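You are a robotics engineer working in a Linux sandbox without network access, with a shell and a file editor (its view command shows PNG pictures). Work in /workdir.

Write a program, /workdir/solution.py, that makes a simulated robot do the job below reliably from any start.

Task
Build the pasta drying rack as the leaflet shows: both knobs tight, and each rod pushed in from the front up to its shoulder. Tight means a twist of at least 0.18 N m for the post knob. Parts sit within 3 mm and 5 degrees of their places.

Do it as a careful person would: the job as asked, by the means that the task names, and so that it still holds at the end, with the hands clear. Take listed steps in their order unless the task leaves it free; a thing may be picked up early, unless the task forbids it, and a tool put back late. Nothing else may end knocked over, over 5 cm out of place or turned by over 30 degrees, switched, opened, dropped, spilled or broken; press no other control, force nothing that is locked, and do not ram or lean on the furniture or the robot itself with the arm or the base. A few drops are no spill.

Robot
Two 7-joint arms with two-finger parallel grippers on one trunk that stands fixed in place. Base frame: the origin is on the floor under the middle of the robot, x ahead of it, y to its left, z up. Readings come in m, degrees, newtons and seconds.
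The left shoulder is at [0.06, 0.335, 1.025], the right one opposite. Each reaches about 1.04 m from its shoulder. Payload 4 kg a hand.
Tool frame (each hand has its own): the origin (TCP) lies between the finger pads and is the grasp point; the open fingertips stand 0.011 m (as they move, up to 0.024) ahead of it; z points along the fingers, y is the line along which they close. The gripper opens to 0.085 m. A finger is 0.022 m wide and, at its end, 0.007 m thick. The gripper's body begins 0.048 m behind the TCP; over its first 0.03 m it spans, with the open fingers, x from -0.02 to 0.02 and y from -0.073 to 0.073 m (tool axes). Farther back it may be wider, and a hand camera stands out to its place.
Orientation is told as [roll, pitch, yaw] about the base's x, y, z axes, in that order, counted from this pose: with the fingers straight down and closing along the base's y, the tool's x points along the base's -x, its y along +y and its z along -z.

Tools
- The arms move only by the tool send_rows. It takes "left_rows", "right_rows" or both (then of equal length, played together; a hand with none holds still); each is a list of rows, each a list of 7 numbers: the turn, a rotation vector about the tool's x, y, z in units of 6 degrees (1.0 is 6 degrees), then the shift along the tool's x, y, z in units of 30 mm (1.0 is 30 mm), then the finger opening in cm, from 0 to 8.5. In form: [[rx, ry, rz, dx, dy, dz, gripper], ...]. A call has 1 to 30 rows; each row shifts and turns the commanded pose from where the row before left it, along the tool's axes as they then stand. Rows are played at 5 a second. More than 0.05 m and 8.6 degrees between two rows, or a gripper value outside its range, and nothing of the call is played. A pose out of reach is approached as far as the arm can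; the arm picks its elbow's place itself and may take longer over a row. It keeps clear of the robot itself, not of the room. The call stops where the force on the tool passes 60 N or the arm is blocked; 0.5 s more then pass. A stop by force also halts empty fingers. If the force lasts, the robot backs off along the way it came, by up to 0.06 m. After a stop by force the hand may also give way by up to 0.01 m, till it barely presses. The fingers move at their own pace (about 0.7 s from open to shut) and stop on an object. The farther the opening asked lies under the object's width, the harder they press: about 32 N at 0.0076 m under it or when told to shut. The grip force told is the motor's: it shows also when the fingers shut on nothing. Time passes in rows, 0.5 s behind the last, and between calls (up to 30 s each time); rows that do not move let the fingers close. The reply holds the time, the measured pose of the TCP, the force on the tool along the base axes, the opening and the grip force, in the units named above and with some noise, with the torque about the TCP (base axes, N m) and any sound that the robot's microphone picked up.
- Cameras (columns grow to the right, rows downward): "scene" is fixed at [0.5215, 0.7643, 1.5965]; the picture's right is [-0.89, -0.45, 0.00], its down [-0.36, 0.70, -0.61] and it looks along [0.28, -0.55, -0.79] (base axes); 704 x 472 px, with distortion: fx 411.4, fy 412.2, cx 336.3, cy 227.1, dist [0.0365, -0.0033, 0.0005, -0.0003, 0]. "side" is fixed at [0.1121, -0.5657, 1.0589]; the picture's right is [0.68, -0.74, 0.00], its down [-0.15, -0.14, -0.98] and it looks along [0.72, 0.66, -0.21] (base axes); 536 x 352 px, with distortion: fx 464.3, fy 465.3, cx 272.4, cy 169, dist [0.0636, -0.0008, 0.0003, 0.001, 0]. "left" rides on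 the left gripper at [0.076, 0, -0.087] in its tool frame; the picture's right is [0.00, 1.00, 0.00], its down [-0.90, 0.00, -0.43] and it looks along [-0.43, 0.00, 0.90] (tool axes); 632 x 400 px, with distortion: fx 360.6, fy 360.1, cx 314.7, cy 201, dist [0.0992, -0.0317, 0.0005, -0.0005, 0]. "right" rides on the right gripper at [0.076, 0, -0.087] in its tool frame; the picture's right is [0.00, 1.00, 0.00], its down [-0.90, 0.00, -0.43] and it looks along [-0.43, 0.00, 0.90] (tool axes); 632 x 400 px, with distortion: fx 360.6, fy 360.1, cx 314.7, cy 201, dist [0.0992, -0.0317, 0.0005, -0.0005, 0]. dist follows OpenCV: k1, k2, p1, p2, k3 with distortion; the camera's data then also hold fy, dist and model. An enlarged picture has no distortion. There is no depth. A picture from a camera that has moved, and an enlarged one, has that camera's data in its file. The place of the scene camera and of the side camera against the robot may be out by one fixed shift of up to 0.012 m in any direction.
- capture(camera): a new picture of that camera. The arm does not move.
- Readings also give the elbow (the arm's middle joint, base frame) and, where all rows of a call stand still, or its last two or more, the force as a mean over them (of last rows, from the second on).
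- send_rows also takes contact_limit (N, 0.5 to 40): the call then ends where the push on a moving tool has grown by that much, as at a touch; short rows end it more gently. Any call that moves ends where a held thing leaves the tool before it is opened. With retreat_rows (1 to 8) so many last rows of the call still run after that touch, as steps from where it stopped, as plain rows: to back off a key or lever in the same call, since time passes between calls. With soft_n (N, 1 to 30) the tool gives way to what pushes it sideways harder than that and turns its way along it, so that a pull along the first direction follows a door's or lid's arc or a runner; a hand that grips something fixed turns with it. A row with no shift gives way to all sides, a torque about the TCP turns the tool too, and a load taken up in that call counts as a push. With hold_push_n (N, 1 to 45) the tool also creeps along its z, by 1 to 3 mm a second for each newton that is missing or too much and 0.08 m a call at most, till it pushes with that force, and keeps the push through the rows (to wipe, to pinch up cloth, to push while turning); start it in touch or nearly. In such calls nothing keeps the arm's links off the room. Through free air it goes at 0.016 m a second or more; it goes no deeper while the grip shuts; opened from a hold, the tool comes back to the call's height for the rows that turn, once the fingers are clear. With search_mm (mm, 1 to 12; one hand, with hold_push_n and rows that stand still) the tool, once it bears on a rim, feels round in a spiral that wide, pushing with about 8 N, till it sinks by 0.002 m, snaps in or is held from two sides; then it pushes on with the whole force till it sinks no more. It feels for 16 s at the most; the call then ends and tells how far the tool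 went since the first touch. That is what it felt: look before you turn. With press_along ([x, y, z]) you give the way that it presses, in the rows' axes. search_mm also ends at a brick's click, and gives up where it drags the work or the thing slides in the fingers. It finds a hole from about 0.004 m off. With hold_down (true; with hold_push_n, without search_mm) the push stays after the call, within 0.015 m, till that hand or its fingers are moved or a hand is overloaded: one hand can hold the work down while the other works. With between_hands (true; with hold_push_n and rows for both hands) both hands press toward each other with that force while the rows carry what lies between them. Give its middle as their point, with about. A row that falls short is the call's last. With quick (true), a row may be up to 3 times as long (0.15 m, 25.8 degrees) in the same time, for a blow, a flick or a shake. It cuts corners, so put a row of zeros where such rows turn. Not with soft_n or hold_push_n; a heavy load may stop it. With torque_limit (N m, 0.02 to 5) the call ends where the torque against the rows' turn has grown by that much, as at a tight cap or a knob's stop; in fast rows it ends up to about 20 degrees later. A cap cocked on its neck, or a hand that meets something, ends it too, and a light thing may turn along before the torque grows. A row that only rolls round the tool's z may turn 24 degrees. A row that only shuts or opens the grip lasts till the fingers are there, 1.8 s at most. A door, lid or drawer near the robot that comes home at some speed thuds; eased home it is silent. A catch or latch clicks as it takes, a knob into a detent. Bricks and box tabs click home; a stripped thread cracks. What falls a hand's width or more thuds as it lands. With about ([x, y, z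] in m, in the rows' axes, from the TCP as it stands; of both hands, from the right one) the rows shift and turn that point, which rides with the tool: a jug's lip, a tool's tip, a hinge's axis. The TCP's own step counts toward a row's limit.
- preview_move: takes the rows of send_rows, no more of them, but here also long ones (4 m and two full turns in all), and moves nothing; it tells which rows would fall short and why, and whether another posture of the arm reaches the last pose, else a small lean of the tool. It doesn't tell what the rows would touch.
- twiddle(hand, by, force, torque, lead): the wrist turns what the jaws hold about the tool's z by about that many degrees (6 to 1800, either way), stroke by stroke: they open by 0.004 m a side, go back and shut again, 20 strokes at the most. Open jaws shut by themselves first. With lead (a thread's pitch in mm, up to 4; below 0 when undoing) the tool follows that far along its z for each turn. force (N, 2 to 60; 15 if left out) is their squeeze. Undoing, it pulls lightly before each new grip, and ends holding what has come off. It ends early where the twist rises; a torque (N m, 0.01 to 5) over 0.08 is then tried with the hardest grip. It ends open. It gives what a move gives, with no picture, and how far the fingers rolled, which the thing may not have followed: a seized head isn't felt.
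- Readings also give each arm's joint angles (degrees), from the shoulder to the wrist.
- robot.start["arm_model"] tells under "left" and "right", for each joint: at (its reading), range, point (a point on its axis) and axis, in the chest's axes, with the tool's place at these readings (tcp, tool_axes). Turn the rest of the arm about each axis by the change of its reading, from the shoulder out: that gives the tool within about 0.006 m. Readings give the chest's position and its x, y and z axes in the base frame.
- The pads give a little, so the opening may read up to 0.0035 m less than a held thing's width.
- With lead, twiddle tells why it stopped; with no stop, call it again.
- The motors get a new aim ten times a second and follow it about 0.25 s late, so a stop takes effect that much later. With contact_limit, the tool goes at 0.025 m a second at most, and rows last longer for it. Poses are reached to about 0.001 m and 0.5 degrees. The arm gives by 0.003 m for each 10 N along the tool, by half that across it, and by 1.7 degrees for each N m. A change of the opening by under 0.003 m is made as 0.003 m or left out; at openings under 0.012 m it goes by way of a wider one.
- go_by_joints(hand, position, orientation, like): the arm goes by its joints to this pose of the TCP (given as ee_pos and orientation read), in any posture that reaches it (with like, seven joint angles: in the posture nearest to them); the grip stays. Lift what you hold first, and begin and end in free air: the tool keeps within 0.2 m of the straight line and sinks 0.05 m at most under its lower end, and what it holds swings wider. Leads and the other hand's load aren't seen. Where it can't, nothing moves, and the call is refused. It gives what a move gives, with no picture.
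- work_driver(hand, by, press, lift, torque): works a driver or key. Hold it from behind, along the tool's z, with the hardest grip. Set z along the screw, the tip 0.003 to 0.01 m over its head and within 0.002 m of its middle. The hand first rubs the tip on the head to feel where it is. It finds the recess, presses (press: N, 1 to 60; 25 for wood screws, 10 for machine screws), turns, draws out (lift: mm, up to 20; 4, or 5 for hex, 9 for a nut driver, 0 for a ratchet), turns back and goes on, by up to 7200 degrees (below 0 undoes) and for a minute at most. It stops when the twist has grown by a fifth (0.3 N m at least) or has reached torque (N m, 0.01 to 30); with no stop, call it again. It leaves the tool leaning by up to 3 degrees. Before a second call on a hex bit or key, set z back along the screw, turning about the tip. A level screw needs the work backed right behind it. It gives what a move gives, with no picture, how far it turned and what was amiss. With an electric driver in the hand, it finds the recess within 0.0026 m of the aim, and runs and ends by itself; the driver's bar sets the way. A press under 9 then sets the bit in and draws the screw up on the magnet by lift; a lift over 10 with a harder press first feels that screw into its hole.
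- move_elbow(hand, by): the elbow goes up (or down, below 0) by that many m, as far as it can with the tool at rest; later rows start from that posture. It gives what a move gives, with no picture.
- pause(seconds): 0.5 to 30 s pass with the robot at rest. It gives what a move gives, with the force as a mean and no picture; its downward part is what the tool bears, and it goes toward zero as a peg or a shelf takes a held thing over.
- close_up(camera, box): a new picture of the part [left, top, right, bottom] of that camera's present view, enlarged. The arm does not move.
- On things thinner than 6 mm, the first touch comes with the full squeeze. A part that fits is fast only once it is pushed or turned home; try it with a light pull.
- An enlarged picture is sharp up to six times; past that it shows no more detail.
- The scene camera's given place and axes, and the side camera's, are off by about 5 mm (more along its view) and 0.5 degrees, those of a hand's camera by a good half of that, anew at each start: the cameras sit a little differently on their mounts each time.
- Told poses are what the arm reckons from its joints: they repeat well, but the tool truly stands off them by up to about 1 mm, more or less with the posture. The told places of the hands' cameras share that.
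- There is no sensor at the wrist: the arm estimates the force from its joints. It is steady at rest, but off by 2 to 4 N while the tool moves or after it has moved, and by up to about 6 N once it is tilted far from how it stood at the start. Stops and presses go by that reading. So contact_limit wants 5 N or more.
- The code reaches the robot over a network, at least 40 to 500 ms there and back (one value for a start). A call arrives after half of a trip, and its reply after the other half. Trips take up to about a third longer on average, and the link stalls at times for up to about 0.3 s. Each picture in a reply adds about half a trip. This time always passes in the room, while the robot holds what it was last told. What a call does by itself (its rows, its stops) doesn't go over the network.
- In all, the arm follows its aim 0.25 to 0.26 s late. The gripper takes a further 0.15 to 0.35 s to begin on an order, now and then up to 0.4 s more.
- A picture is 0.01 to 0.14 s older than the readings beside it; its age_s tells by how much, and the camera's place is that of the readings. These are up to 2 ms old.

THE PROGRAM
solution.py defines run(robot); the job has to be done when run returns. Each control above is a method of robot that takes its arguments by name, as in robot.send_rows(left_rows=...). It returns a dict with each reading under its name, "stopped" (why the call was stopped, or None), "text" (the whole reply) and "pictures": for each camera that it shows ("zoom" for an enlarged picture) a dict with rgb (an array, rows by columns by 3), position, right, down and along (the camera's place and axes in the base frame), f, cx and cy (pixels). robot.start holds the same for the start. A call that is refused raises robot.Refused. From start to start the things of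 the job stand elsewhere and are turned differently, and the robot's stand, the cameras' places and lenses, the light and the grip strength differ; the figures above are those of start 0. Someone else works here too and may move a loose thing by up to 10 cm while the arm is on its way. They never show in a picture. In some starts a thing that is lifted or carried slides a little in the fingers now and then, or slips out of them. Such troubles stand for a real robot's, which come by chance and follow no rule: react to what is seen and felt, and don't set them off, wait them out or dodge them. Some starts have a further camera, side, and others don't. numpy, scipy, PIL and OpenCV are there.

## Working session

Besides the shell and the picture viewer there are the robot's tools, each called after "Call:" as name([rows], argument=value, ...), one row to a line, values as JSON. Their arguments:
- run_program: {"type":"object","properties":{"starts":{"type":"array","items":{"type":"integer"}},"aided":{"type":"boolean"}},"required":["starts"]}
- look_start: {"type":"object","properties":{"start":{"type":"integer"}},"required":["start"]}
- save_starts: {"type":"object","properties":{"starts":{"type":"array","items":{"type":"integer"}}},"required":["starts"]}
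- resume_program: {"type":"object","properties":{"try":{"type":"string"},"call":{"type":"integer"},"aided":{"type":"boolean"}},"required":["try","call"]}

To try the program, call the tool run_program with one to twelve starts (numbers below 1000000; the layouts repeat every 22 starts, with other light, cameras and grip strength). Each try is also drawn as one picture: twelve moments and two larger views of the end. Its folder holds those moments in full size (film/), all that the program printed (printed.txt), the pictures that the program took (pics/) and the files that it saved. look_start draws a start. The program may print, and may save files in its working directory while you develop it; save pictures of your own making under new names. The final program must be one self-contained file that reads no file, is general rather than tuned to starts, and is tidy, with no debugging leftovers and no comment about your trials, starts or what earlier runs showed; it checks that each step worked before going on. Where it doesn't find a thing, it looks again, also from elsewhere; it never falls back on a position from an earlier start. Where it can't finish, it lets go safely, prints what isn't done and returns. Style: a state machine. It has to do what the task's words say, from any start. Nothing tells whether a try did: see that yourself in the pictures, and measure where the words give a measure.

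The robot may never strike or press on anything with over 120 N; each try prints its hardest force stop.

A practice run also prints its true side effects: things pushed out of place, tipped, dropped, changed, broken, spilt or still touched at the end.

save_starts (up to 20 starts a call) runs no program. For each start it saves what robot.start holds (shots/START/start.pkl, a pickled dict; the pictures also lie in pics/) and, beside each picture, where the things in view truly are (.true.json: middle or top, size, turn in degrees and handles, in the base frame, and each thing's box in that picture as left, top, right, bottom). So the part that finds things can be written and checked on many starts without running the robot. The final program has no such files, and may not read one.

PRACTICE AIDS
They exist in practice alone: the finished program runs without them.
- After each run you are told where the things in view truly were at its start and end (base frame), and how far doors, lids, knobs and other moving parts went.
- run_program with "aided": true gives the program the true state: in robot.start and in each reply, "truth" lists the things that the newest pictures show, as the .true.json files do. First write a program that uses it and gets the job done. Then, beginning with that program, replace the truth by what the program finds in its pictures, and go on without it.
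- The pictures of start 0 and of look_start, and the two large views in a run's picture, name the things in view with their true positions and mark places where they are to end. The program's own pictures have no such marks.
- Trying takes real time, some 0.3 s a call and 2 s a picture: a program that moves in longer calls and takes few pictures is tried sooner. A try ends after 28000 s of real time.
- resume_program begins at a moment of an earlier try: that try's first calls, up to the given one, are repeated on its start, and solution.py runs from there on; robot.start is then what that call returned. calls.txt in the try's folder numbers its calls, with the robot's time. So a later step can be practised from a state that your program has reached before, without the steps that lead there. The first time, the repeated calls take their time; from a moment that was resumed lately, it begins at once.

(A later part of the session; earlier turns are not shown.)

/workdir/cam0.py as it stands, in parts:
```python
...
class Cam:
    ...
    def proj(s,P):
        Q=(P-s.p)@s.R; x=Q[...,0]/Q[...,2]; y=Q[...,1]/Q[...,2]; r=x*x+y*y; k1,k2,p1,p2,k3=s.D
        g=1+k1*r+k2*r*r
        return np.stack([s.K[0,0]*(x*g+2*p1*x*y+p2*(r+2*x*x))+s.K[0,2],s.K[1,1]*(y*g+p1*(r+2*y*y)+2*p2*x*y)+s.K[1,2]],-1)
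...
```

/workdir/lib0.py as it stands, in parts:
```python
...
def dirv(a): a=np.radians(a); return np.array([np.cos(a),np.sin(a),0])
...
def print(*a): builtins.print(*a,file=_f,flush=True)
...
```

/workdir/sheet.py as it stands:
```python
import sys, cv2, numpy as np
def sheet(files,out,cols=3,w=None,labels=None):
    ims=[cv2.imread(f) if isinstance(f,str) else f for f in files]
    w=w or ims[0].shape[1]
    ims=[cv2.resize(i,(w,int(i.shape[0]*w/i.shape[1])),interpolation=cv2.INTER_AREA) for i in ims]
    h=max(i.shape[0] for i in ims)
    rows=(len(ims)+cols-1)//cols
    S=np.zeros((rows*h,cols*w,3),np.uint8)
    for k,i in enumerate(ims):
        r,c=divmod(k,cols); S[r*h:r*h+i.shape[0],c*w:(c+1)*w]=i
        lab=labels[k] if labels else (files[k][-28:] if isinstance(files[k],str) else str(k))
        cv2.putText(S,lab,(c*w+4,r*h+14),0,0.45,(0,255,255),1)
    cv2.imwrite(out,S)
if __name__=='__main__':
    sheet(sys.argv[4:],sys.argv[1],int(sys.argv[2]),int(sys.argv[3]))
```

View /workdir/v/a.png

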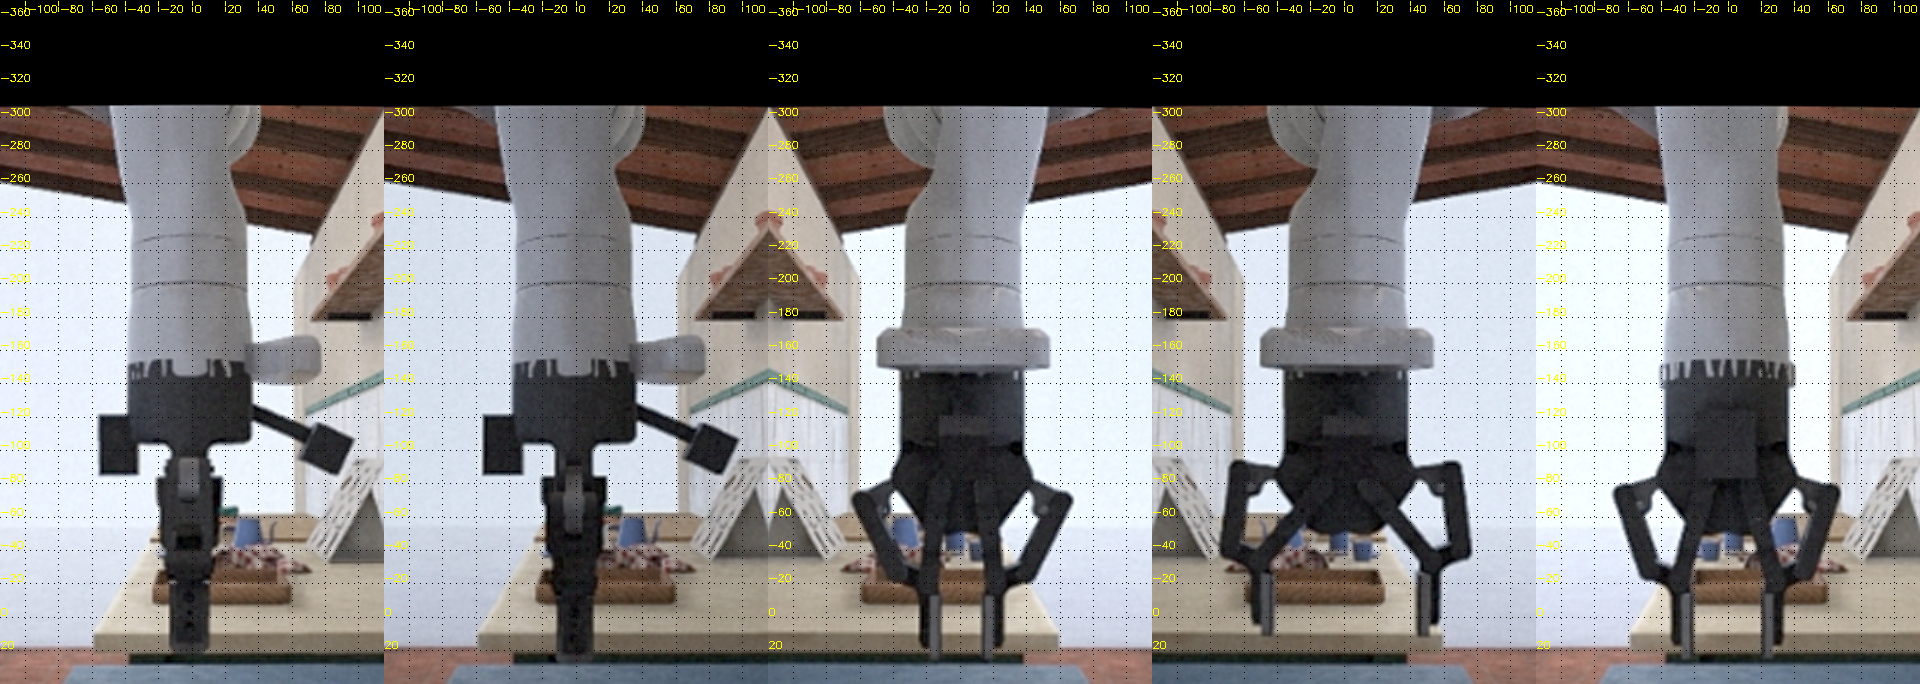

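Call:
save_starts(starts=[100,101,102,103,104,105,106,107,108,109,110,111,112,113,114,115,116,117,118,119])

```text
shots/100: start.pkl, pics/000_scene.true.json, pics/000_right.true.json, pics/000_left.true.json, pics/000_side.true.json
shots/101: start.pkl, pics/000_scene.true.json, pics/000_right.true.json, pics/000_left.true.json, pics/000_side.true.json
shots/102: start.pkl, pics/000_scene.true.json, pics/000_right.true.json, pics/000_left.true.json, pics/000_side.true.json
shots/103: start.pkl, pics/000_scene.true.json, pics/000_right.true.json, pics/000_left.true.json, pics/000_side.true.json
shots/104: start.pkl, pics/000_scene.true.json, pics/000_right.true.json, pics/000_left.true.json, pics/000_side.true.json
shots/105: start.pkl, pics/000_scene.true.json, pics/000_right.true.json, pics/000_left.true.json, pics/000_side.true.json
shots/106: start.pkl, pics/000_scene.true.json, pics/000_right.true.json, pics/000_left.true.json, pics/000_side.true.json
shots/107: start.pkl, pics/000_scene.true.json, pics/000_right.true.json, pics/000_left.true.json, pics/000_side.true.json
shots/108: start.pkl, pics/000_scene.true.json, pics/000_right.true.json, pics/000_left.true.json, pics/000_side.true.json
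shots/109: start.pkl, pics/000_scene.true.json, pics/000_right.true.json, pics/000_left.true.json, pics/000_side.true.json
shots/110: start.pkl, pics/000_scene.true.json, pics/000_right.true.json, pics/000_left.true.json, pics/000_side.true.json
shots/111: start.pkl, pics/000_scene.true.json, pics/000_right.true.json, pics/000_left.true.json, pics/000_side.true.json
shots/112: start.pkl, pics/000_scene.true.json, pics/000_right.true.json, pics/000_left.true.json, pics/000_side.true.json
shots/113: start.pkl, pics/000_scene.true.json, pics/000_right.true.json, pics/000_left.true.json, pics/000_side.true.json
shots/114: start.pkl, pics/000_scene.true.json, pics/000_right.true.json, pics/000_left.true.json, pics/000_side.true.json
shots/115: start.pkl, pics/000_scene.true.json, pics/000_right.true.json, pics/000_left.true.json, pics/000_side.true.json
shots/116: start.pkl, pics/000_scene.true.json, pics/000_right.true.json, pics/000_left.true.json, pics/000_side.true.json
shots/117: start.pkl, pics/000_scene.true.json, pics/000_right.true.json, pics/000_left.true.json, pics/000_side.true.json
shots/118: start.pkl, pics/000_scene.true.json, pics/000_right.true.json, pics/000_left.true.json, pics/000_side.true.json
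shots/119: start.pkl, pics/000_scene.true.json, pics/000_right.true.json, pics/000_left.true.json, pics/000_side.true.json
```

```bash
cd /workdir
cat > m.py <<'E'
from cam0 import *
import glob,pickle,os
ALL=pickle.load(open('truth_all.pkl','rb'))
S={}
for d in glob.glob('shots/*'):
    s=int(d[6:])
    for cam in('left','right'):
        c=Cam(f'{d}/pics/000_{cam}.png');I=cv2.GaussianBlur(c.im,(0,0),.7)[...,::-1].astype(float)+4
        L=np.log(I);F=np.stack([L[...,0]-L[...,1],L[...,2]-L[...,1],L[...,1]],-1)
        tb=(F[...,1]-F[...,0]>0.3)&(F[...,2]>np.log(50));ref=np.median(F[tb],0)
        S.setdefault('ref',[]).append(ref)
        S.setdefault('table',[]).extend((F[tb]-ref)[::400])
        S.setdefault('floor',[]).extend((F[:40]-ref).reshape(-1,3)[::400])
        S.setdefault('pad',[]).append(F[315,130]-ref);S.setdefault('black',[]).append(F[320,160]-ref)
        def add(k,P):
            u,v=c.proj(np.array(P,float))
            if 5<u<627 and 5<v<395 and (v<255 or 195<u<430): S.setdefault(k,[]).append(F[int(v+.5),int(u+.5)]-ref)
        for t in ALL[s%22]:
            C=np.array(t['centre']);n=t['name'];u=dirv(t['yaw']);v=dirv(t['yaw']+90);Z=np.array([0,0,1.])
            if 'foot' in n:
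                for a in np.arange(-.12,.12,.02):
                    for b in(-.04,0,.04):add('foot',C+a*u+b*v+.015*Z)
            if n=='rack post':
                for a in(-.08,-.03,.03,.06):add('post',C+a*v+.012*Z)
            if 'beam' in n:
                for a in(-.1,-.03,.03,.1):add('beam',C+a*u+.014*Z)
            if 'knob' in n:add('knob',C+.012*Z)
            if n=='drying rod':
                add('green',C-.108*v);add('rod',C-.07*v);add('rod',C-.04*v)
            if 'rest' in n:
                for a in(-.036,0,.036):add('rest',C+a*u+.02*v+0.012*Z)
np.set_printoptions(precision=2,suppress=True,linewidth=200)
for k,v in S.items():
    v=np.array(v);print(k.ljust(6),len(v),*[n+str(np.percentile(v[:,i],[2,15,50,85,98])) for i,n in enumerate('abl')])
E
python3 m.py; python3 - <<'E'
import pickle,glob
print([(d[6:],len(pickle.load(open(d+'/start.pkl','rb'))['pictures'])) for d in glob.glob('/workdir/shots/*') if len(pickle.load(open(d+'/start.pkl','rb'))['pictures'])<4])
E
python3 sheet.py v/a.png 3 500 $(ls runs/013_start8/pics/*left.png | tail -2) $(ls runs/013_start8/pics/*right.png | tail -2) shots/5/pics/000_right.png shots/1/pics/000_left.png
```

```text
ref    94 a[-0.32 -0.29 -0.25 -0.22 -0.2 ] b[0.12 0.16 0.21 0.25 0.28] l[4.61 4.69 4.82 4.95 5.09]
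table  28572 a[-0.05 -0.02 -0.    0.03  0.07] b[-0.06 -0.02  0.    0.02  0.06] l[-0.57 -0.19  0.    0.09  0.21]
floor  6016 a[-0.01  0.37  0.65  0.69  0.72] b[-0.48 -0.41 -0.36 -0.24  0.01] l[-0.5  -0.26 -0.05  0.19  0.5 ]
pad    94 a[0.23 0.25 0.27 0.3  0.32] b[-0.19 -0.17 -0.13 -0.09 -0.05] l[-1.08 -0.81  0.03  0.4   0.5 ]
black  94 a[0.22 0.25 0.28 0.3  0.33] b[-0.2  -0.18 -0.14 -0.11 -0.08] l[-1.06 -0.99 -0.83 -0.69 -0.64]
foot   1308 a[0.22 0.26 0.29 0.3  0.31] b[-0.26 -0.24 -0.22 -0.19 -0.13] l[0.22 0.38 0.55 0.66 0.73]
post   113 a[0.24 0.36 0.41 0.45 0.48] b[-0.53 -0.51 -0.48 -0.43 -0.39] l[0.24 0.4  0.47 0.53 0.6 ]
beam   137 a[0.5  0.54 0.58 0.61 0.63] b[-0.6  -0.58 -0.56 -0.53 -0.5 ] l[-0.12 -0.02  0.08  0.2   0.27]
knob   109 a[1.14 1.33 1.42 1.47 1.5 ] b[-0.28 -0.26 -0.24 -0.22 -0.2 ] l[-0.84 -0.72 -0.65 -0.54 -0.39]
green  294 a[-0.41 -0.31 -0.27 -0.21 -0.1 ] b[-0.55 -0.53 -0.49 -0.44 -0.25] l[-0.49 -0.19 -0.07  0.    0.09]
rod    596 a[0.32 0.4  0.45 0.49 0.54] b[-0.55 -0.52 -0.48 -0.45 -0.42] l[-0.11  0.22  0.39  0.48  0.57]
rest   138 a[0.6  0.62 0.64 0.66 0.71] b[-0.53 -0.5  -0.46 -0.43 -0.38] l[-1.4  -1.06 -0.9  -0.75 -0.63]
[]
```

View /workdir/v/a.png

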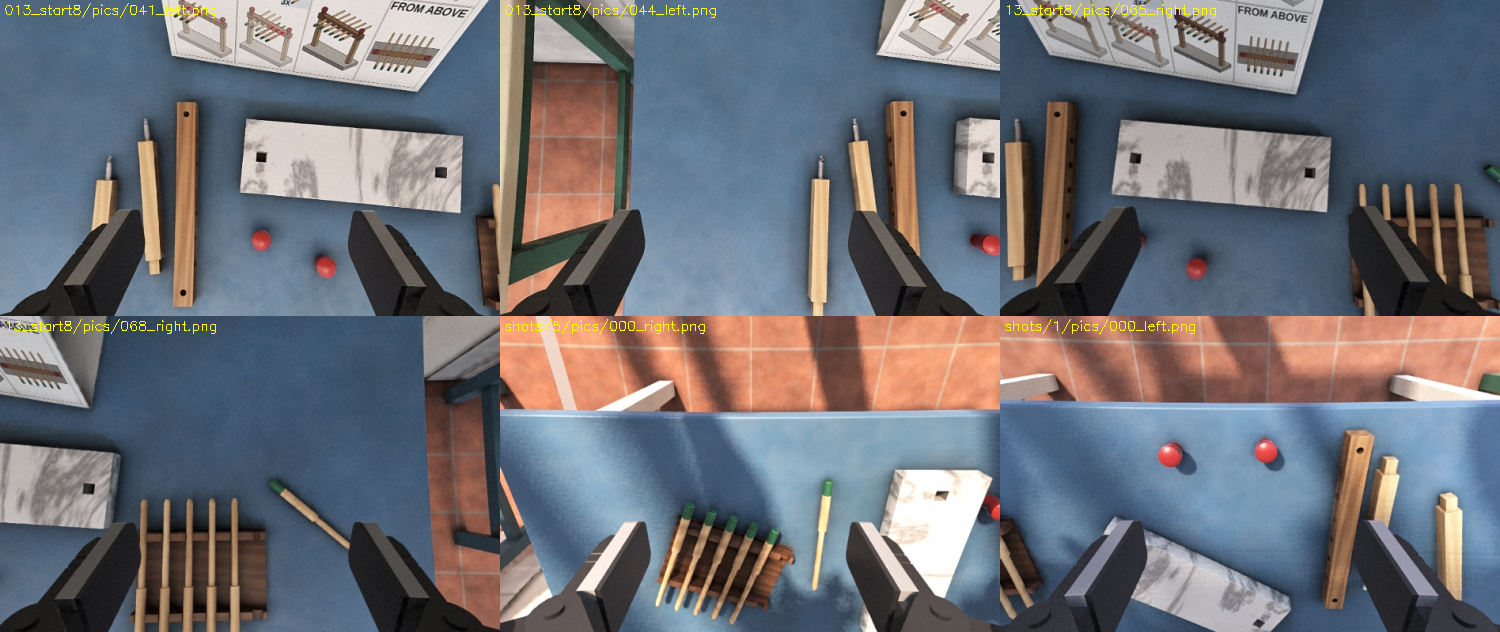

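```bash
cd /workdir && ls -la && cat lib0.py && cat cam0.py && cat sheet.py
```

```text
total 104
drwxr-xr-x  7 agent agent  4096 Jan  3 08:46 .
drwxr-xr-x 22 root  root   4096 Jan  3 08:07 ..
-rw-r--r--  1 agent agent  1442 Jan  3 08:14 cam0.py
-rw-r--r--  1 agent agent   470 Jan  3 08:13 dump.py
-rw-r--r--  1 agent agent  3630 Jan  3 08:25 lib0.py
-rw-r--r--  1 agent agent     0 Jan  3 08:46 log.txt
-rw-r--r--  1 agent agent  1826 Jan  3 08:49 m.py
drwxr-xr-x  2 agent agent  4096 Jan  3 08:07 pics
drwxr-xr-x 12 agent agent  4096 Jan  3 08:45 runs
-rw-r--r--  1 agent agent   751 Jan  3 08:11 sheet.py
drwxr-xr-x 49 agent agent  4096 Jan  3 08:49 shots
-rw-r--r--  1 agent agent  5035 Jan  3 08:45 solution.py
drwxr-xr-x  3 agent agent  4096 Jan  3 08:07 start0
-rw-r--r--  1 agent agent 44775 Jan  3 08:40 truth_all.pkl
drwxr-xr-x  2 agent agent  4096 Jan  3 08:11 v
import numpy as np, pickle
from scipy.spatial.transform import Rotation as Rot
DOWN=np.diag([-1.,1.,-1.])
def pose(p,R):
    T=np.eye(4);T[:3,:3]=R;T[:3,3]=p;return T
def rpy(r,p,y): return Rot.from_euler('xyz',[r,p,y],degrees=True).as_matrix()@DOWN
class B:
    def __init__(s,robot):
        s.r=robot; s.last=robot.start; s.grip={'left':8.5,'right':8.5}; s.n=0
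    def T(s,h): return pose(s.last[h+'_ee_pos'],rpy(*s.last[h+'_orientation']))
    def call(s,name,**k):
        r=getattr(s.r,name)(**k)
        s.last={**s.last,**r}
        return r
    def move(s,h,T,step=0.04,astep=7,frm=None,**k):
        A=s.T(h) if frm is None else frm
        rv=Rot.from_matrix(A[:3,:3].T@T[:3,:3]).as_rotvec(); d=T[:3,3]-A[:3,3]
        n=int(max(1,np.ceil(np.linalg.norm(d)/step),np.ceil(np.degrees(np.linalg.norm(rv))/astep)))
        rows=[];R=A[:3,:3]
        for i in range(n):
            rows.append([*map(float,np.degrees(rv/n)/6),*map(float,R.T@d/n/0.03),s.grip[h]]); R=R@Rot.from_rotvec(rv/n).as_matrix()
        for i in range(0,n,30):
            r=s.call('send_rows',**{h+'_rows':rows[i:i+30]},**k)
            if r['stopped']: print('STOP',r['stopped']);break
        return r
    def g(s,h,w):
        s.grip[h]=w; return s.call('send_rows',**{h+'_rows':[[0,0,0,0,0,0,w]]})
    def show(s,h,tag=''):
        L=s.last; print(tag,L['time_s'],L[h+'_ee_pos'],L[h+'_orientation'],'F',L[h+'_ft_force'],'T',L[h+'_torque'],L[h+'_finger_gap'],L[h+'_grasp_force'],L[h+'_joint angles'])
def dirv(a): a=np.radians(a); return np.array([np.cos(a),np.sin(a),0])
UP=np.array([0,0,1.])
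def aim(heading,tilt):
    h=dirv(heading);t=np.radians(tilt)
    z=h*np.sin(t)-UP*np.cos(t); x=h*np.cos(t)+UP*np.sin(t)
    return np.array([x,np.cross(z,x),z]).T
def extra(r):
    return [l for l in r['text'].split('\n') if not l.startswith(('left_','right_','chest','time_s'))]
def zoom(robot,cam,P,half=60):
    p=robot.start['pictures'][cam] if cam in robot.start['pictures'] else robot.capture(camera=cam)['pictures'][cam]
    q=np.array(P)-p['position']; z=q@p['along']; u=p['cx']+p['f']*(q@p['right'])/z; v=p['cy']+p['f']*(q@p['down'])/z
    H,W=p['rgb'].shape[:2]
    return robot.close_up(camera=cam,box=[int(max(0,u-half)),int(max(0,v-half*.66)),int(min(W,u+half)),int(min(H,v+half*.66))])
def truth(r,*names):
    for t in r['truth']:
        if any(n in t['name'] for n in names): print('   ',{k:v for k,v in t.items() if k!='size'})
import builtins
_f=open('log.txt','w')
def print(*a): builtins.print(*a,file=_f,flush=True)
def extra(r):
    return [l for l in r['text'].split('\n') if not l.startswith(('left_','right_','chest','time_s','left joints','right joints'))]
def show(s,h,tag=''):
    L=s.last; print(tag,L['time_s'],L[h+'_ee_pos'],L[h+'_orientation'],'F',L[h+'_ft_force'],'T',L[h+'_torque'],L[h+'_finger_gap'],L[h+'_grasp_force'])
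B.show=show
def settle(s,h,T,n=4,tol=0.0003):
    out=[]
    for i in range(n+1):
        A=s.T(h); e=T[:3,3]-A[:3,3]; a=np.degrees(Rot.from_matrix(T[:3,:3]@A[:3,:3].T).magnitude())
        out.append(f'{np.linalg.norm(e)*1000:.1f}/{a:.2f}')
        if i==n or (np.linalg.norm(e)<tol and a<0.15): break
        s.move(h,T)
    print('settle',*out)
B.settle=settle
def tr(r,name,zmin=0.78):
    for t in r['truth']:
        if name in t['name'] and t['centre'][2]>zmin: print('   ',t['name'],t['centre'],t['yaw'],t['tilt'],{k:v for k,v in t.items() if k not in('name','centre','yaw','tilt','size','foot_top_z')})
def down(b,h,d,v=-UP,**k):
    r=b.call('send_rows',**{h+'_rows':[[0,0,0,*(b.T(h)[:3,:3].T@v*d/0.03),b.grip[h]]]+[[0]*6+[b.grip[h]]]*2},**k);b.show(h)
    if extra(r):print(extra(r))
import json, cv2, numpy as np
class Cam:
    def __init__(s,f):
        d=json.load(open(f[:-4]+'.json')); s.d=d; s.im=cv2.imread(f)
        s.p=np.array(d['position']); s.R=np.array([d['right'],d['down'],d['along']]).T
        s.K=np.array([[d['f'],0,d['cx']],[0,d.get('fy',d['f']),d['cy']],[0,0,1]]); s.D=np.array(d.get('dist',[0]*5),float)
    def proj(s,P):
        Q=(P-s.p)@s.R; x=Q[...,0]/Q[...,2]; y=Q[...,1]/Q[...,2]; r=x*x+y*y; k1,k2,p1,p2,k3=s.D
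        g=1+k1*r+k2*r*r
        return np.stack([s.K[0,0]*(x*g+2*p1*x*y+p2*(r+2*x*x))+s.K[0,2],s.K[1,1]*(y*g+p1*(r+2*y*y)+2*p2*x*y)+s.K[1,2]],-1)
    def ortho(s,o,u,v,ur,vr,res=0.0002,grid=0.01):
        a=np.arange(ur[0],ur[1],res); b=np.arange(vr[0],vr[1],res)
        P=np.array(o)+a[None,:,None]*np.array(u)+b[:,None,None]*np.array(v)
        m=s.proj(P).astype(np.float32); I=cv2.remap(s.im,m[...,0],m[...,1],cv2.INTER_CUBIC)
        for g in np.arange(np.ceil(ur[0]/grid),ur[1]/grid):
            x=int(round((g*grid-ur[0])/res)); cv2.line(I,(x,0),(x,12),(0,255,255)); I[::6,min(x,I.shape[1]-1)]=(0,0,0); cv2.putText(I,str(int(round(g*grid*1000))),(x+2,12),0,0.35,(0,255,255))
        for g in np.arange(np.ceil(vr[0]/grid),vr[1]/grid):
            y=int(round((g*grid-vr[0])/res)); I[min(y,I.shape[0]-1),::6]=(0,0,0); cv2.putText(I,str(int(round(g*grid*1000))),(0,y-2),0,0.35,(0,255,255))
        return I
def dirv(a): a=np.radians(a); return np.array([np.cos(a),np.sin(a),0])
import sys, cv2, numpy as np
def sheet(files,out,cols=3,w=None,labels=None):
    ims=[cv2.imread(f) if isinstance(f,str) else f for f in files]
    w=w or ims[0].shape[1]
    ims=[cv2.resize(i,(w,int(i.shape[0]*w/i.shape[1])),interpolation=cv2.INTER_AREA) for i in ims]
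    h=max(i.shape[0] for i in ims)
    rows=(len(ims)+cols-1)//cols
    S=np.zeros((rows*h,cols*w,3),np.uint8)
    for k,i in enumerate(ims):
        r,c=divmod(k,cols); S[r*h:r*h+i.shape[0],c*w:(c+1)*w]=i
        lab=labels[k] if labels else (files[k][-28:] if isinstance(files[k],str) else str(k))
        cv2.putText(S,lab,(c*w+4,r*h+14),0,0.45,(0,255,255),1)
    cv2.imwrite(out,S)
if __name__=='__main__':
    sheet(sys.argv[4:],sys.argv[1],int(sys.argv[2]),int(sys.argv[3]))
```

```bash
cd /workdir && cat solution.py && ls runs && ls runs/013_start8 runs/013_start8/pics && ls v | head -80
```

```text
import numpy as np, pickle
from scipy.spatial.transform import Rotation as Rot
DOWN=np.diag([-1.,1.,-1.])
def pose(p,R):
    T=np.eye(4);T[:3,:3]=R;T[:3,3]=p;return T
def rpy(r,p,y): return Rot.from_euler('xyz',[r,p,y],degrees=True).as_matrix()@DOWN
class B:
    def __init__(s,robot):
        s.r=robot; s.last=robot.start; s.grip={'left':8.5,'right':8.5}; s.n=0
    def T(s,h): return pose(s.last[h+'_ee_pos'],rpy(*s.last[h+'_orientation']))
    def call(s,name,**k):
        r=getattr(s.r,name)(**k)
        s.last={**s.last,**r}
        return r
    def move(s,h,T,step=0.04,astep=7,frm=None,**k):
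        A=s.T(h) if frm is None else frm
        rv=Rot.from_matrix(A[:3,:3].T@T[:3,:3]).as_rotvec(); d=T[:3,3]-A[:3,3]
        n=int(max(1,np.ceil(np.linalg.norm(d)/step),np.ceil(np.degrees(np.linalg.norm(rv))/astep)))
        rows=[];R=A[:3,:3]
        for i in range(n):
            rows.append([*map(float,np.degrees(rv/n)/6),*map(float,R.T@d/n/0.03),s.grip[h]]); R=R@Rot.from_rotvec(rv/n).as_matrix()
        for i in range(0,n,30):
            r=s.call('send_rows',**{h+'_rows':rows[i:i+30]},**k)
            if r['stopped']: print('STOP',r['stopped']);break
        return r
    def g(s,h,w):
        s.grip[h]=w; return s.call('send_rows',**{h+'_rows':[[0,0,0,0,0,0,w]]})
    def show(s,h,tag=''):
        L=s.last; print(tag,L['time_s'],L[h+'_ee_pos'],L[h+'_orientation'],'F',L[h+'_ft_force'],'T',L[h+'_torque'],L[h+'_finger_gap'],L[h+'_grasp_force'],L[h+'_joint angles'])
def dirv(a): a=np.radians(a); return np.array([np.cos(a),np.sin(a),0])
UP=np.array([0,0,1.])
def aim(heading,tilt):
    h=dirv(heading);t=np.radians(tilt)
    z=h*np.sin(t)-UP*np.cos(t); x=h*np.cos(t)+UP*np.sin(t)
    return np.array([x,np.cross(z,x),z]).T
def extra(r):
    return [l for l in r['text'].split('\n') if not l.startswith(('left_','right_','chest','time_s'))]
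def zoom(robot,cam,P,half=60):
    p=robot.start['pictures'][cam] if cam in robot.start['pictures'] else robot.capture(camera=cam)['pictures'][cam]
    q=np.array(P)-p['position']; z=q@p['along']; u=p['cx']+p['f']*(q@p['right'])/z; v=p['cy']+p['f']*(q@p['down'])/z
    H,W=p['rgb'].shape[:2]
    return robot.close_up(camera=cam,box=[int(max(0,u-half)),int(max(0,v-half*.66)),int(min(W,u+half)),int(min(H,v+half*.66))])
def truth(r,*names):
    for t in r['truth']:
        if any(n in t['name'] for n in names): print('   ',{k:v for k,v in t.items() if k!='size'})
import builtins
_f=open('log.txt','w')
def print(*a): builtins.print(*a,file=_f,flush=True)
def extra(r):
    return [l for l in r['text'].split('\n') if not l.startswith(('left_','right_','chest','time_s','left joints','right joints'))]
def show(s,h,tag=''):
    L=s.last; print(tag,L['time_s'],L[h+'_ee_pos'],L[h+'_orientation'],'F',L[h+'_ft_force'],'T',L[h+'_torque'],L[h+'_finger_gap'],L[h+'_grasp_force'])
B.show=show
def settle(s,h,T,n=4,tol=0.0003):
    out=[]
    for i in range(n+1):
        A=s.T(h); e=T[:3,3]-A[:3,3]; a=np.degrees(Rot.from_matrix(T[:3,:3]@A[:3,:3].T).magnitude())
        out.append(f'{np.linalg.norm(e)*1000:.1f}/{a:.2f}')
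        if i==n or (np.linalg.norm(e)<tol and a<0.15): break
        s.move(h,T)
    print('settle',*out)
B.settle=settle
def tr(r,name,zmin=0.78):
    for t in r['truth']:
        if name in t['name'] and t['centre'][2]>zmin: print('   ',t['name'],t['centre'],t['yaw'],t['tilt'],{k:v for k,v in t.items() if k not in('name','centre','yaw','tilt','size','foot_top_z')})
def down(b,h,d,v=-UP,**k):
    r=b.call('send_rows',**{h+'_rows':[[0,0,0,*(b.T(h)[:3,:3].T@v*d/0.03),b.grip[h]]]+[[0]*6+[b.grip[h]]]*2},**k);b.show(h)
    if extra(r):print(extra(r))
def run(robot):
    b=B(robot);L='left';Rr='right';D=[]
    def snap(h,tag):
        r=robot.capture(camera=h);D.append(dict(tag=tag,h=h,pic=r['pictures'][h],last={k:v for k,v in b.last.items() if k not in('pictures','truth','text','arm_model')}))
    b.call('go_by_joints',hand=L,position=[0.55,0.15,0.9],orientation=[0,0,180],like=[0,25,0,80,0,80,0])
    b.call('go_by_joints',hand=Rr,position=[0.5,-0.35,1.05],orientation=[0,0,180],like=[0,25,0,80,0,80,0])
    b.move(Rr,pose([0.55,-0.25,0.95],aim(90,110)));print(extra(b.last))
    snap(Rr,'side');b.g(L,2.4);snap(Rr,'side')
    b.move(L,pose([0.55,0.15,0.9],aim(-90,0)));snap(Rr,'front');b.g(L,8.5);snap(Rr,'front')
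    b.move(L,pose([0.55,0.15,0.9],aim(0,0)));b.move(L,pose([0.55,0.15,0.9],aim(90,0)));b.g(L,4);snap(Rr,'back')
    b.move(Rr,pose([0.5,-0.45,1.05],aim(0,0)))
    for h,hs in ((L,(-100,-60,-10,50)),(Rr,(100,60,10,-30))):
        b.grip[h]=8.5
        for hd in hs:
            for t,d in ((25,0.33),(55,0.27)):
                R=aim(hd,t);al=R@np.array([-.43,0,.903]);c=np.array([0.62,0.06 if h==L else -0.1,0.77])-d*al
                b.move(h,pose(c-R@np.array([.076,0,-.087]),R));print(h,hd,t,extra(b.last),b.last[h+'_joint angles'],b.last[h+'_elbow']);snap(h,'cal')
        for y in ((0.15,0.5) if h==L else (-0.05,-0.4)):
            b.move(h,pose([0.62,y,1.12],aim(0,30)));snap(h,'survey')
    pickle.dump(D,open('d.pkl','wb'))
003_start0
005_start8
006_start8
007_start8
008_start8
009_start8
010_start8
011_start0
012_start1
013_start8
runs/013_start8:
calls.txt
d.pkl
film
film.png
log.txt
pics
printed.txt
solution.py

runs/013_start8/pics:
000_left.json
000_left.png
000_right.json
000_right.png
000_scene.json
000_scene.png
000_side.json
000_side.png
006_right.json
006_right.png
009_right.json
009_right.png
011_right.json
011_right.png
014_right.json
014_right.png
019_right.json
019_right.png
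023_left.json
023_left.png
026_left.json
026_left.png
028_left.json
028_left.png
030_left.json
030_left.png
032_left.json
032_left.png
034_left.json
034_left.png
037_left.json
037_left.png
039_left.json
039_left.png
041_left.json
041_left.png
044_left.json
044_left.png
046_right.json
046_right.png
049_right.json
049_right.png
051_right.json
051_right.png
053_right.json
053_right.png
056_right.json
056_right.png
058_right.json
058_right.png
061_right.json
061_right.png
063_right.json
063_right.png
065_right.json
065_right.png
068_right.json
068_right.png
a.png
b.png
```

View /workdir/start0/pics/000_scene.png

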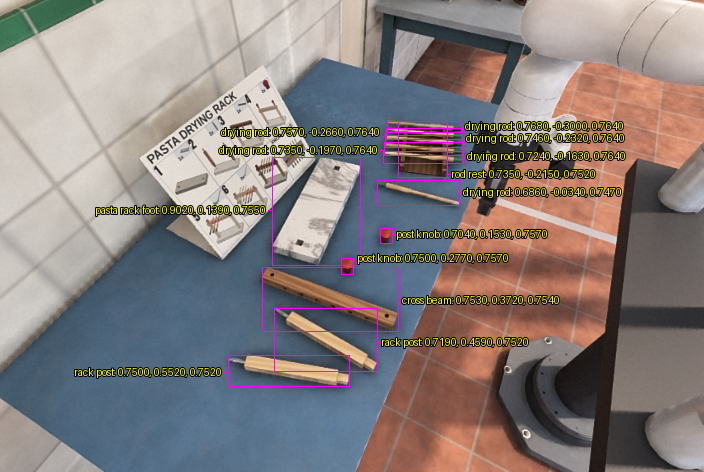

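```bash
cd /workdir && python3 sheet.py v/a.png 3 632 runs/013_start8/pics/0{41,44}_left.png runs/013_start8/pics/0{46,49,51,53,56,65,68}_right.png && python3 -c "
import pickle
t=pickle.load(open('truth_all.pkl','rb'))
for x in t[0]: print(x)
s=pickle.load(open('shots/0/start.pkl','rb'))
print(s.keys()); print(s['arm_model']); print(s['text'][:1500])
"; ls v
```

```text
{'name': 'pasta rack foot', 'centre': [0.902, 0.139, 0.755], 'size': [0.34, 0.12, 0.03], 'yaw': -82.0, 'tilt': 0, 'foot_top_z': [0.74, 0.77], 'box': [150, 330, 403, 405]}
{'name': 'rack post', 'centre': [0.719, 0.459, 0.752], 'size': [0.024, 0.024, 0.251], 'yaw': -94.0, 'tilt': 90, 'foot_top_z': [0.74, 0.764], 'box': [508, 183, 587, 334]}
{'name': 'rack post', 'centre': [0.75, 0.552, 0.752], 'size': [0.024, 0.024, 0.251], 'yaw': -72.0, 'tilt': 90, 'foot_top_z': [0.74, 0.764], 'box': [590, 212, 630, 372]}
{'name': 'cross beam', 'centre': [0.753, 0.372, 0.754], 'size': [0.32, 0.03, 0.028], 'yaw': -175.0, 'tilt': 0, 'foot_top_z': [0.74, 0.768], 'box': [436, 181, 493, 399]}
{'name': 'drying rod', 'centre': [0.686, -0.034, 0.747], 'size': [0.014, 0.23, 0.014], 'yaw': 97.0, 'tilt': 0, 'foot_top_z': [0.74, 0.754], 'box': [96, 162, 147, 274]}
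{'name': 'drying rod', 'centre': [0.724, -0.163, 0.764], 'size': [0.014, 0.23, 0.014], 'yaw': -72.0, 'tilt': 8, 'foot_top_z': [0.756, 0.772], 'box': [-19, 227, 74, 348]}
{'name': 'drying rod', 'centre': [0.735, -0.197, 0.764], 'size': [0.014, 0.23, 0.014], 'yaw': -72.0, 'tilt': 8, 'foot_top_z': [0.756, 0.772], 'box': [-20, 268, 57, 361]}
{'name': 'drying rod', 'centre': [0.746, -0.232, 0.764], 'size': [0.014, 0.23, 0.014], 'yaw': -72.0, 'tilt': 8, 'foot_top_z': [0.756, 0.772], 'box': [-20, 307, 33, 369]}
{'name': 'drying rod', 'centre': [0.757, -0.266, 0.764], 'size': [0.014, 0.23, 0.014], 'yaw': -72.0, 'tilt': 8, 'foot_top_z': [0.756, 0.772], 'box': [-20, 343, 8, 375]}
{'name': 'drying rod', 'centre': [0.768, -0.3, 0.764], 'size': [0.014, 0.23, 0.014], 'yaw': -72.0, 'tilt': 8, 'foot_top_z': [0.756, 0.772]}
{'name': 'post knob', 'centre': [0.704, 0.153, 0.757], 'size': [0.03, 0.029, 0.035], 'yaw': -125.0, 'tilt': 0, 'foot_top_z': [0.74, 0.775], 'box': [275, 252, 300, 285]}
{'name': 'post knob', 'centre': [0.75, 0.277, 0.757], 'size': [0.03, 0.029, 0.035], 'yaw': -91.0, 'tilt': 0, 'foot_top_z': [0.74, 0.775], 'box': [374, 283, 399, 315]}
{'name': 'rod rest', 'centre': [0.735, -0.215, 0.752], 'size': [0.21, 0.14, 0.025], 'yaw': -72.0, 'tilt': 0, 'foot_top_z': [0.74, 0.765], 'box': [-19, 212, 104, 343]}
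dict_keys(['stopped', 'text', 'time_s', 'left_ee_pos', 'left_orientation', 'left_ft_force', 'left_torque', 'left_finger_gap', 'left_grasp_force', 'left_joint angles', 'left_elbow', 'right_ee_pos', 'right_orientation', 'right_ft_force', 'right_torque', 'right_finger_gap', 'right_grasp_force', 'right_joint angles', 'right_elbow', 'chest position', 'chest axes', 'pictures', 'arm_model'])
{'left': {'at': [-5.04, 27.63, -37.46, 77.0, 16.65, 80.79, 148.18], 'range': [[-175.0, 175.0], [-126.0, 126.0], [-175.0, 175.0], [2.0, 145.0], [-175.0, 175.0], [-117.0, 117.0], [-175.0, 175.0]], 'point': [[0.06, 0.33, -0.1284], [0.0595, 0.3354, 0.0], [0.1562, 0.3503, 0.1864], [0.2504, 0.3535, 0.3746], [0.4222, 0.2396, 0.3432], [0.5109, 0.1842, 0.3263], [0.511, 0.1842, 0.1588]], 'axis': [[0.0, 0.0, -1.0], [-0.0879, 0.9961, 0.0], [0.462, 0.0408, 0.886], [0.467, 0.838, -0.2821], [0.8386, -0.521, -0.1594], [0.5278, 0.8493, 0.0009], [0.001, 0.0004, -1.0]], 'slides': [False, False, False, False, False, False, False], 'tcp': [0.5111, 0.1842, 0.0168], 'tool_axes': [[-1.0, 0.0007, -0.001], [0.0007, 1.0, 0.0004], [0.001, 0.0004, -1.0]]}, 'right': {'at': [-23.17, 31.7, -63.57, 79.41, 28.16, 85.71, 141.13], 'range': [[-175.0, 175.0], [-126.0, 126.0], [-175.0, 175.0], [2.0, 145.0], [-175.0, 175.0], [-117.0, 117.0], [-175.0, 175.0]], 'point': [[0.06, -0.33, -0.1284], [0.0579, -0.3349, 0.0], [0.157, -0.3843, 0.179], [0.2553, -0.4233, 0.361], [0.414, -0.2885, 0.3487], [0.4962, -0.2222, 0.3409], [0.4963, -0.222, 0.1734]], 'axis': [[0.0, 0.0, 1.0], [0.3935, 0.9193, 0.0], [-0.4831, 0.2068, -0.8508], [-0.5253, 0.7089, 0.4706], [-0.7774, -0.6248, 0.0735], [-0.6265, 0.7795, -0.0001], [-0.0011, -0.0008, 1.0]], 'slides': [False, False, False, False, False, False, False], 'tcp': [0.4964, -0.2219, 0.0314], 'tool_axes':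 [[-1.0, 0.0014, -0.0011], [0.0014, 1.0, 0.0008], [0.0011, 0.0008, -1.0]]}}
time_s: 0.0
left_ee_pos: [0.5112, 0.1841, 1.0417]
left_orientation: [0.0, -0.1, -0.1]
left_ft_force: [0.0, 0.0, 0.0]
left_torque: [0.0, 0.0, 0.0]
left_finger_gap: 0.0851
left_grasp_force: 0.1
left_joint angles: [-5.0, 27.6, -37.5, 77.0, 16.7, 80.8, 148.2]
left_elbow: [0.2499, 0.3531, 1.399]
right_ee_pos: [0.4964, -0.222, 1.0562]
right_orientation: [0.0, -0.1, -0.1]
right_ft_force: [0.0, 0.0, 0.0]
right_torque: [0.0, 0.0, 0.0]
right_finger_gap: 0.0851
right_grasp_force: 0.2
right_joint angles: [-23.2, 31.7, -63.6, 79.4, 28.2, 85.7, 141.1]
right_elbow: [0.2551, -0.4231, 1.3861]
chest position: [-0.0001, -0.0001, 1.0248]
chest axes: [[1.0, -0.0002, 0.0], [0.0002, 1.0, 0.0], [0.0, 0.0, 1.0]]
a.png
b.png
```

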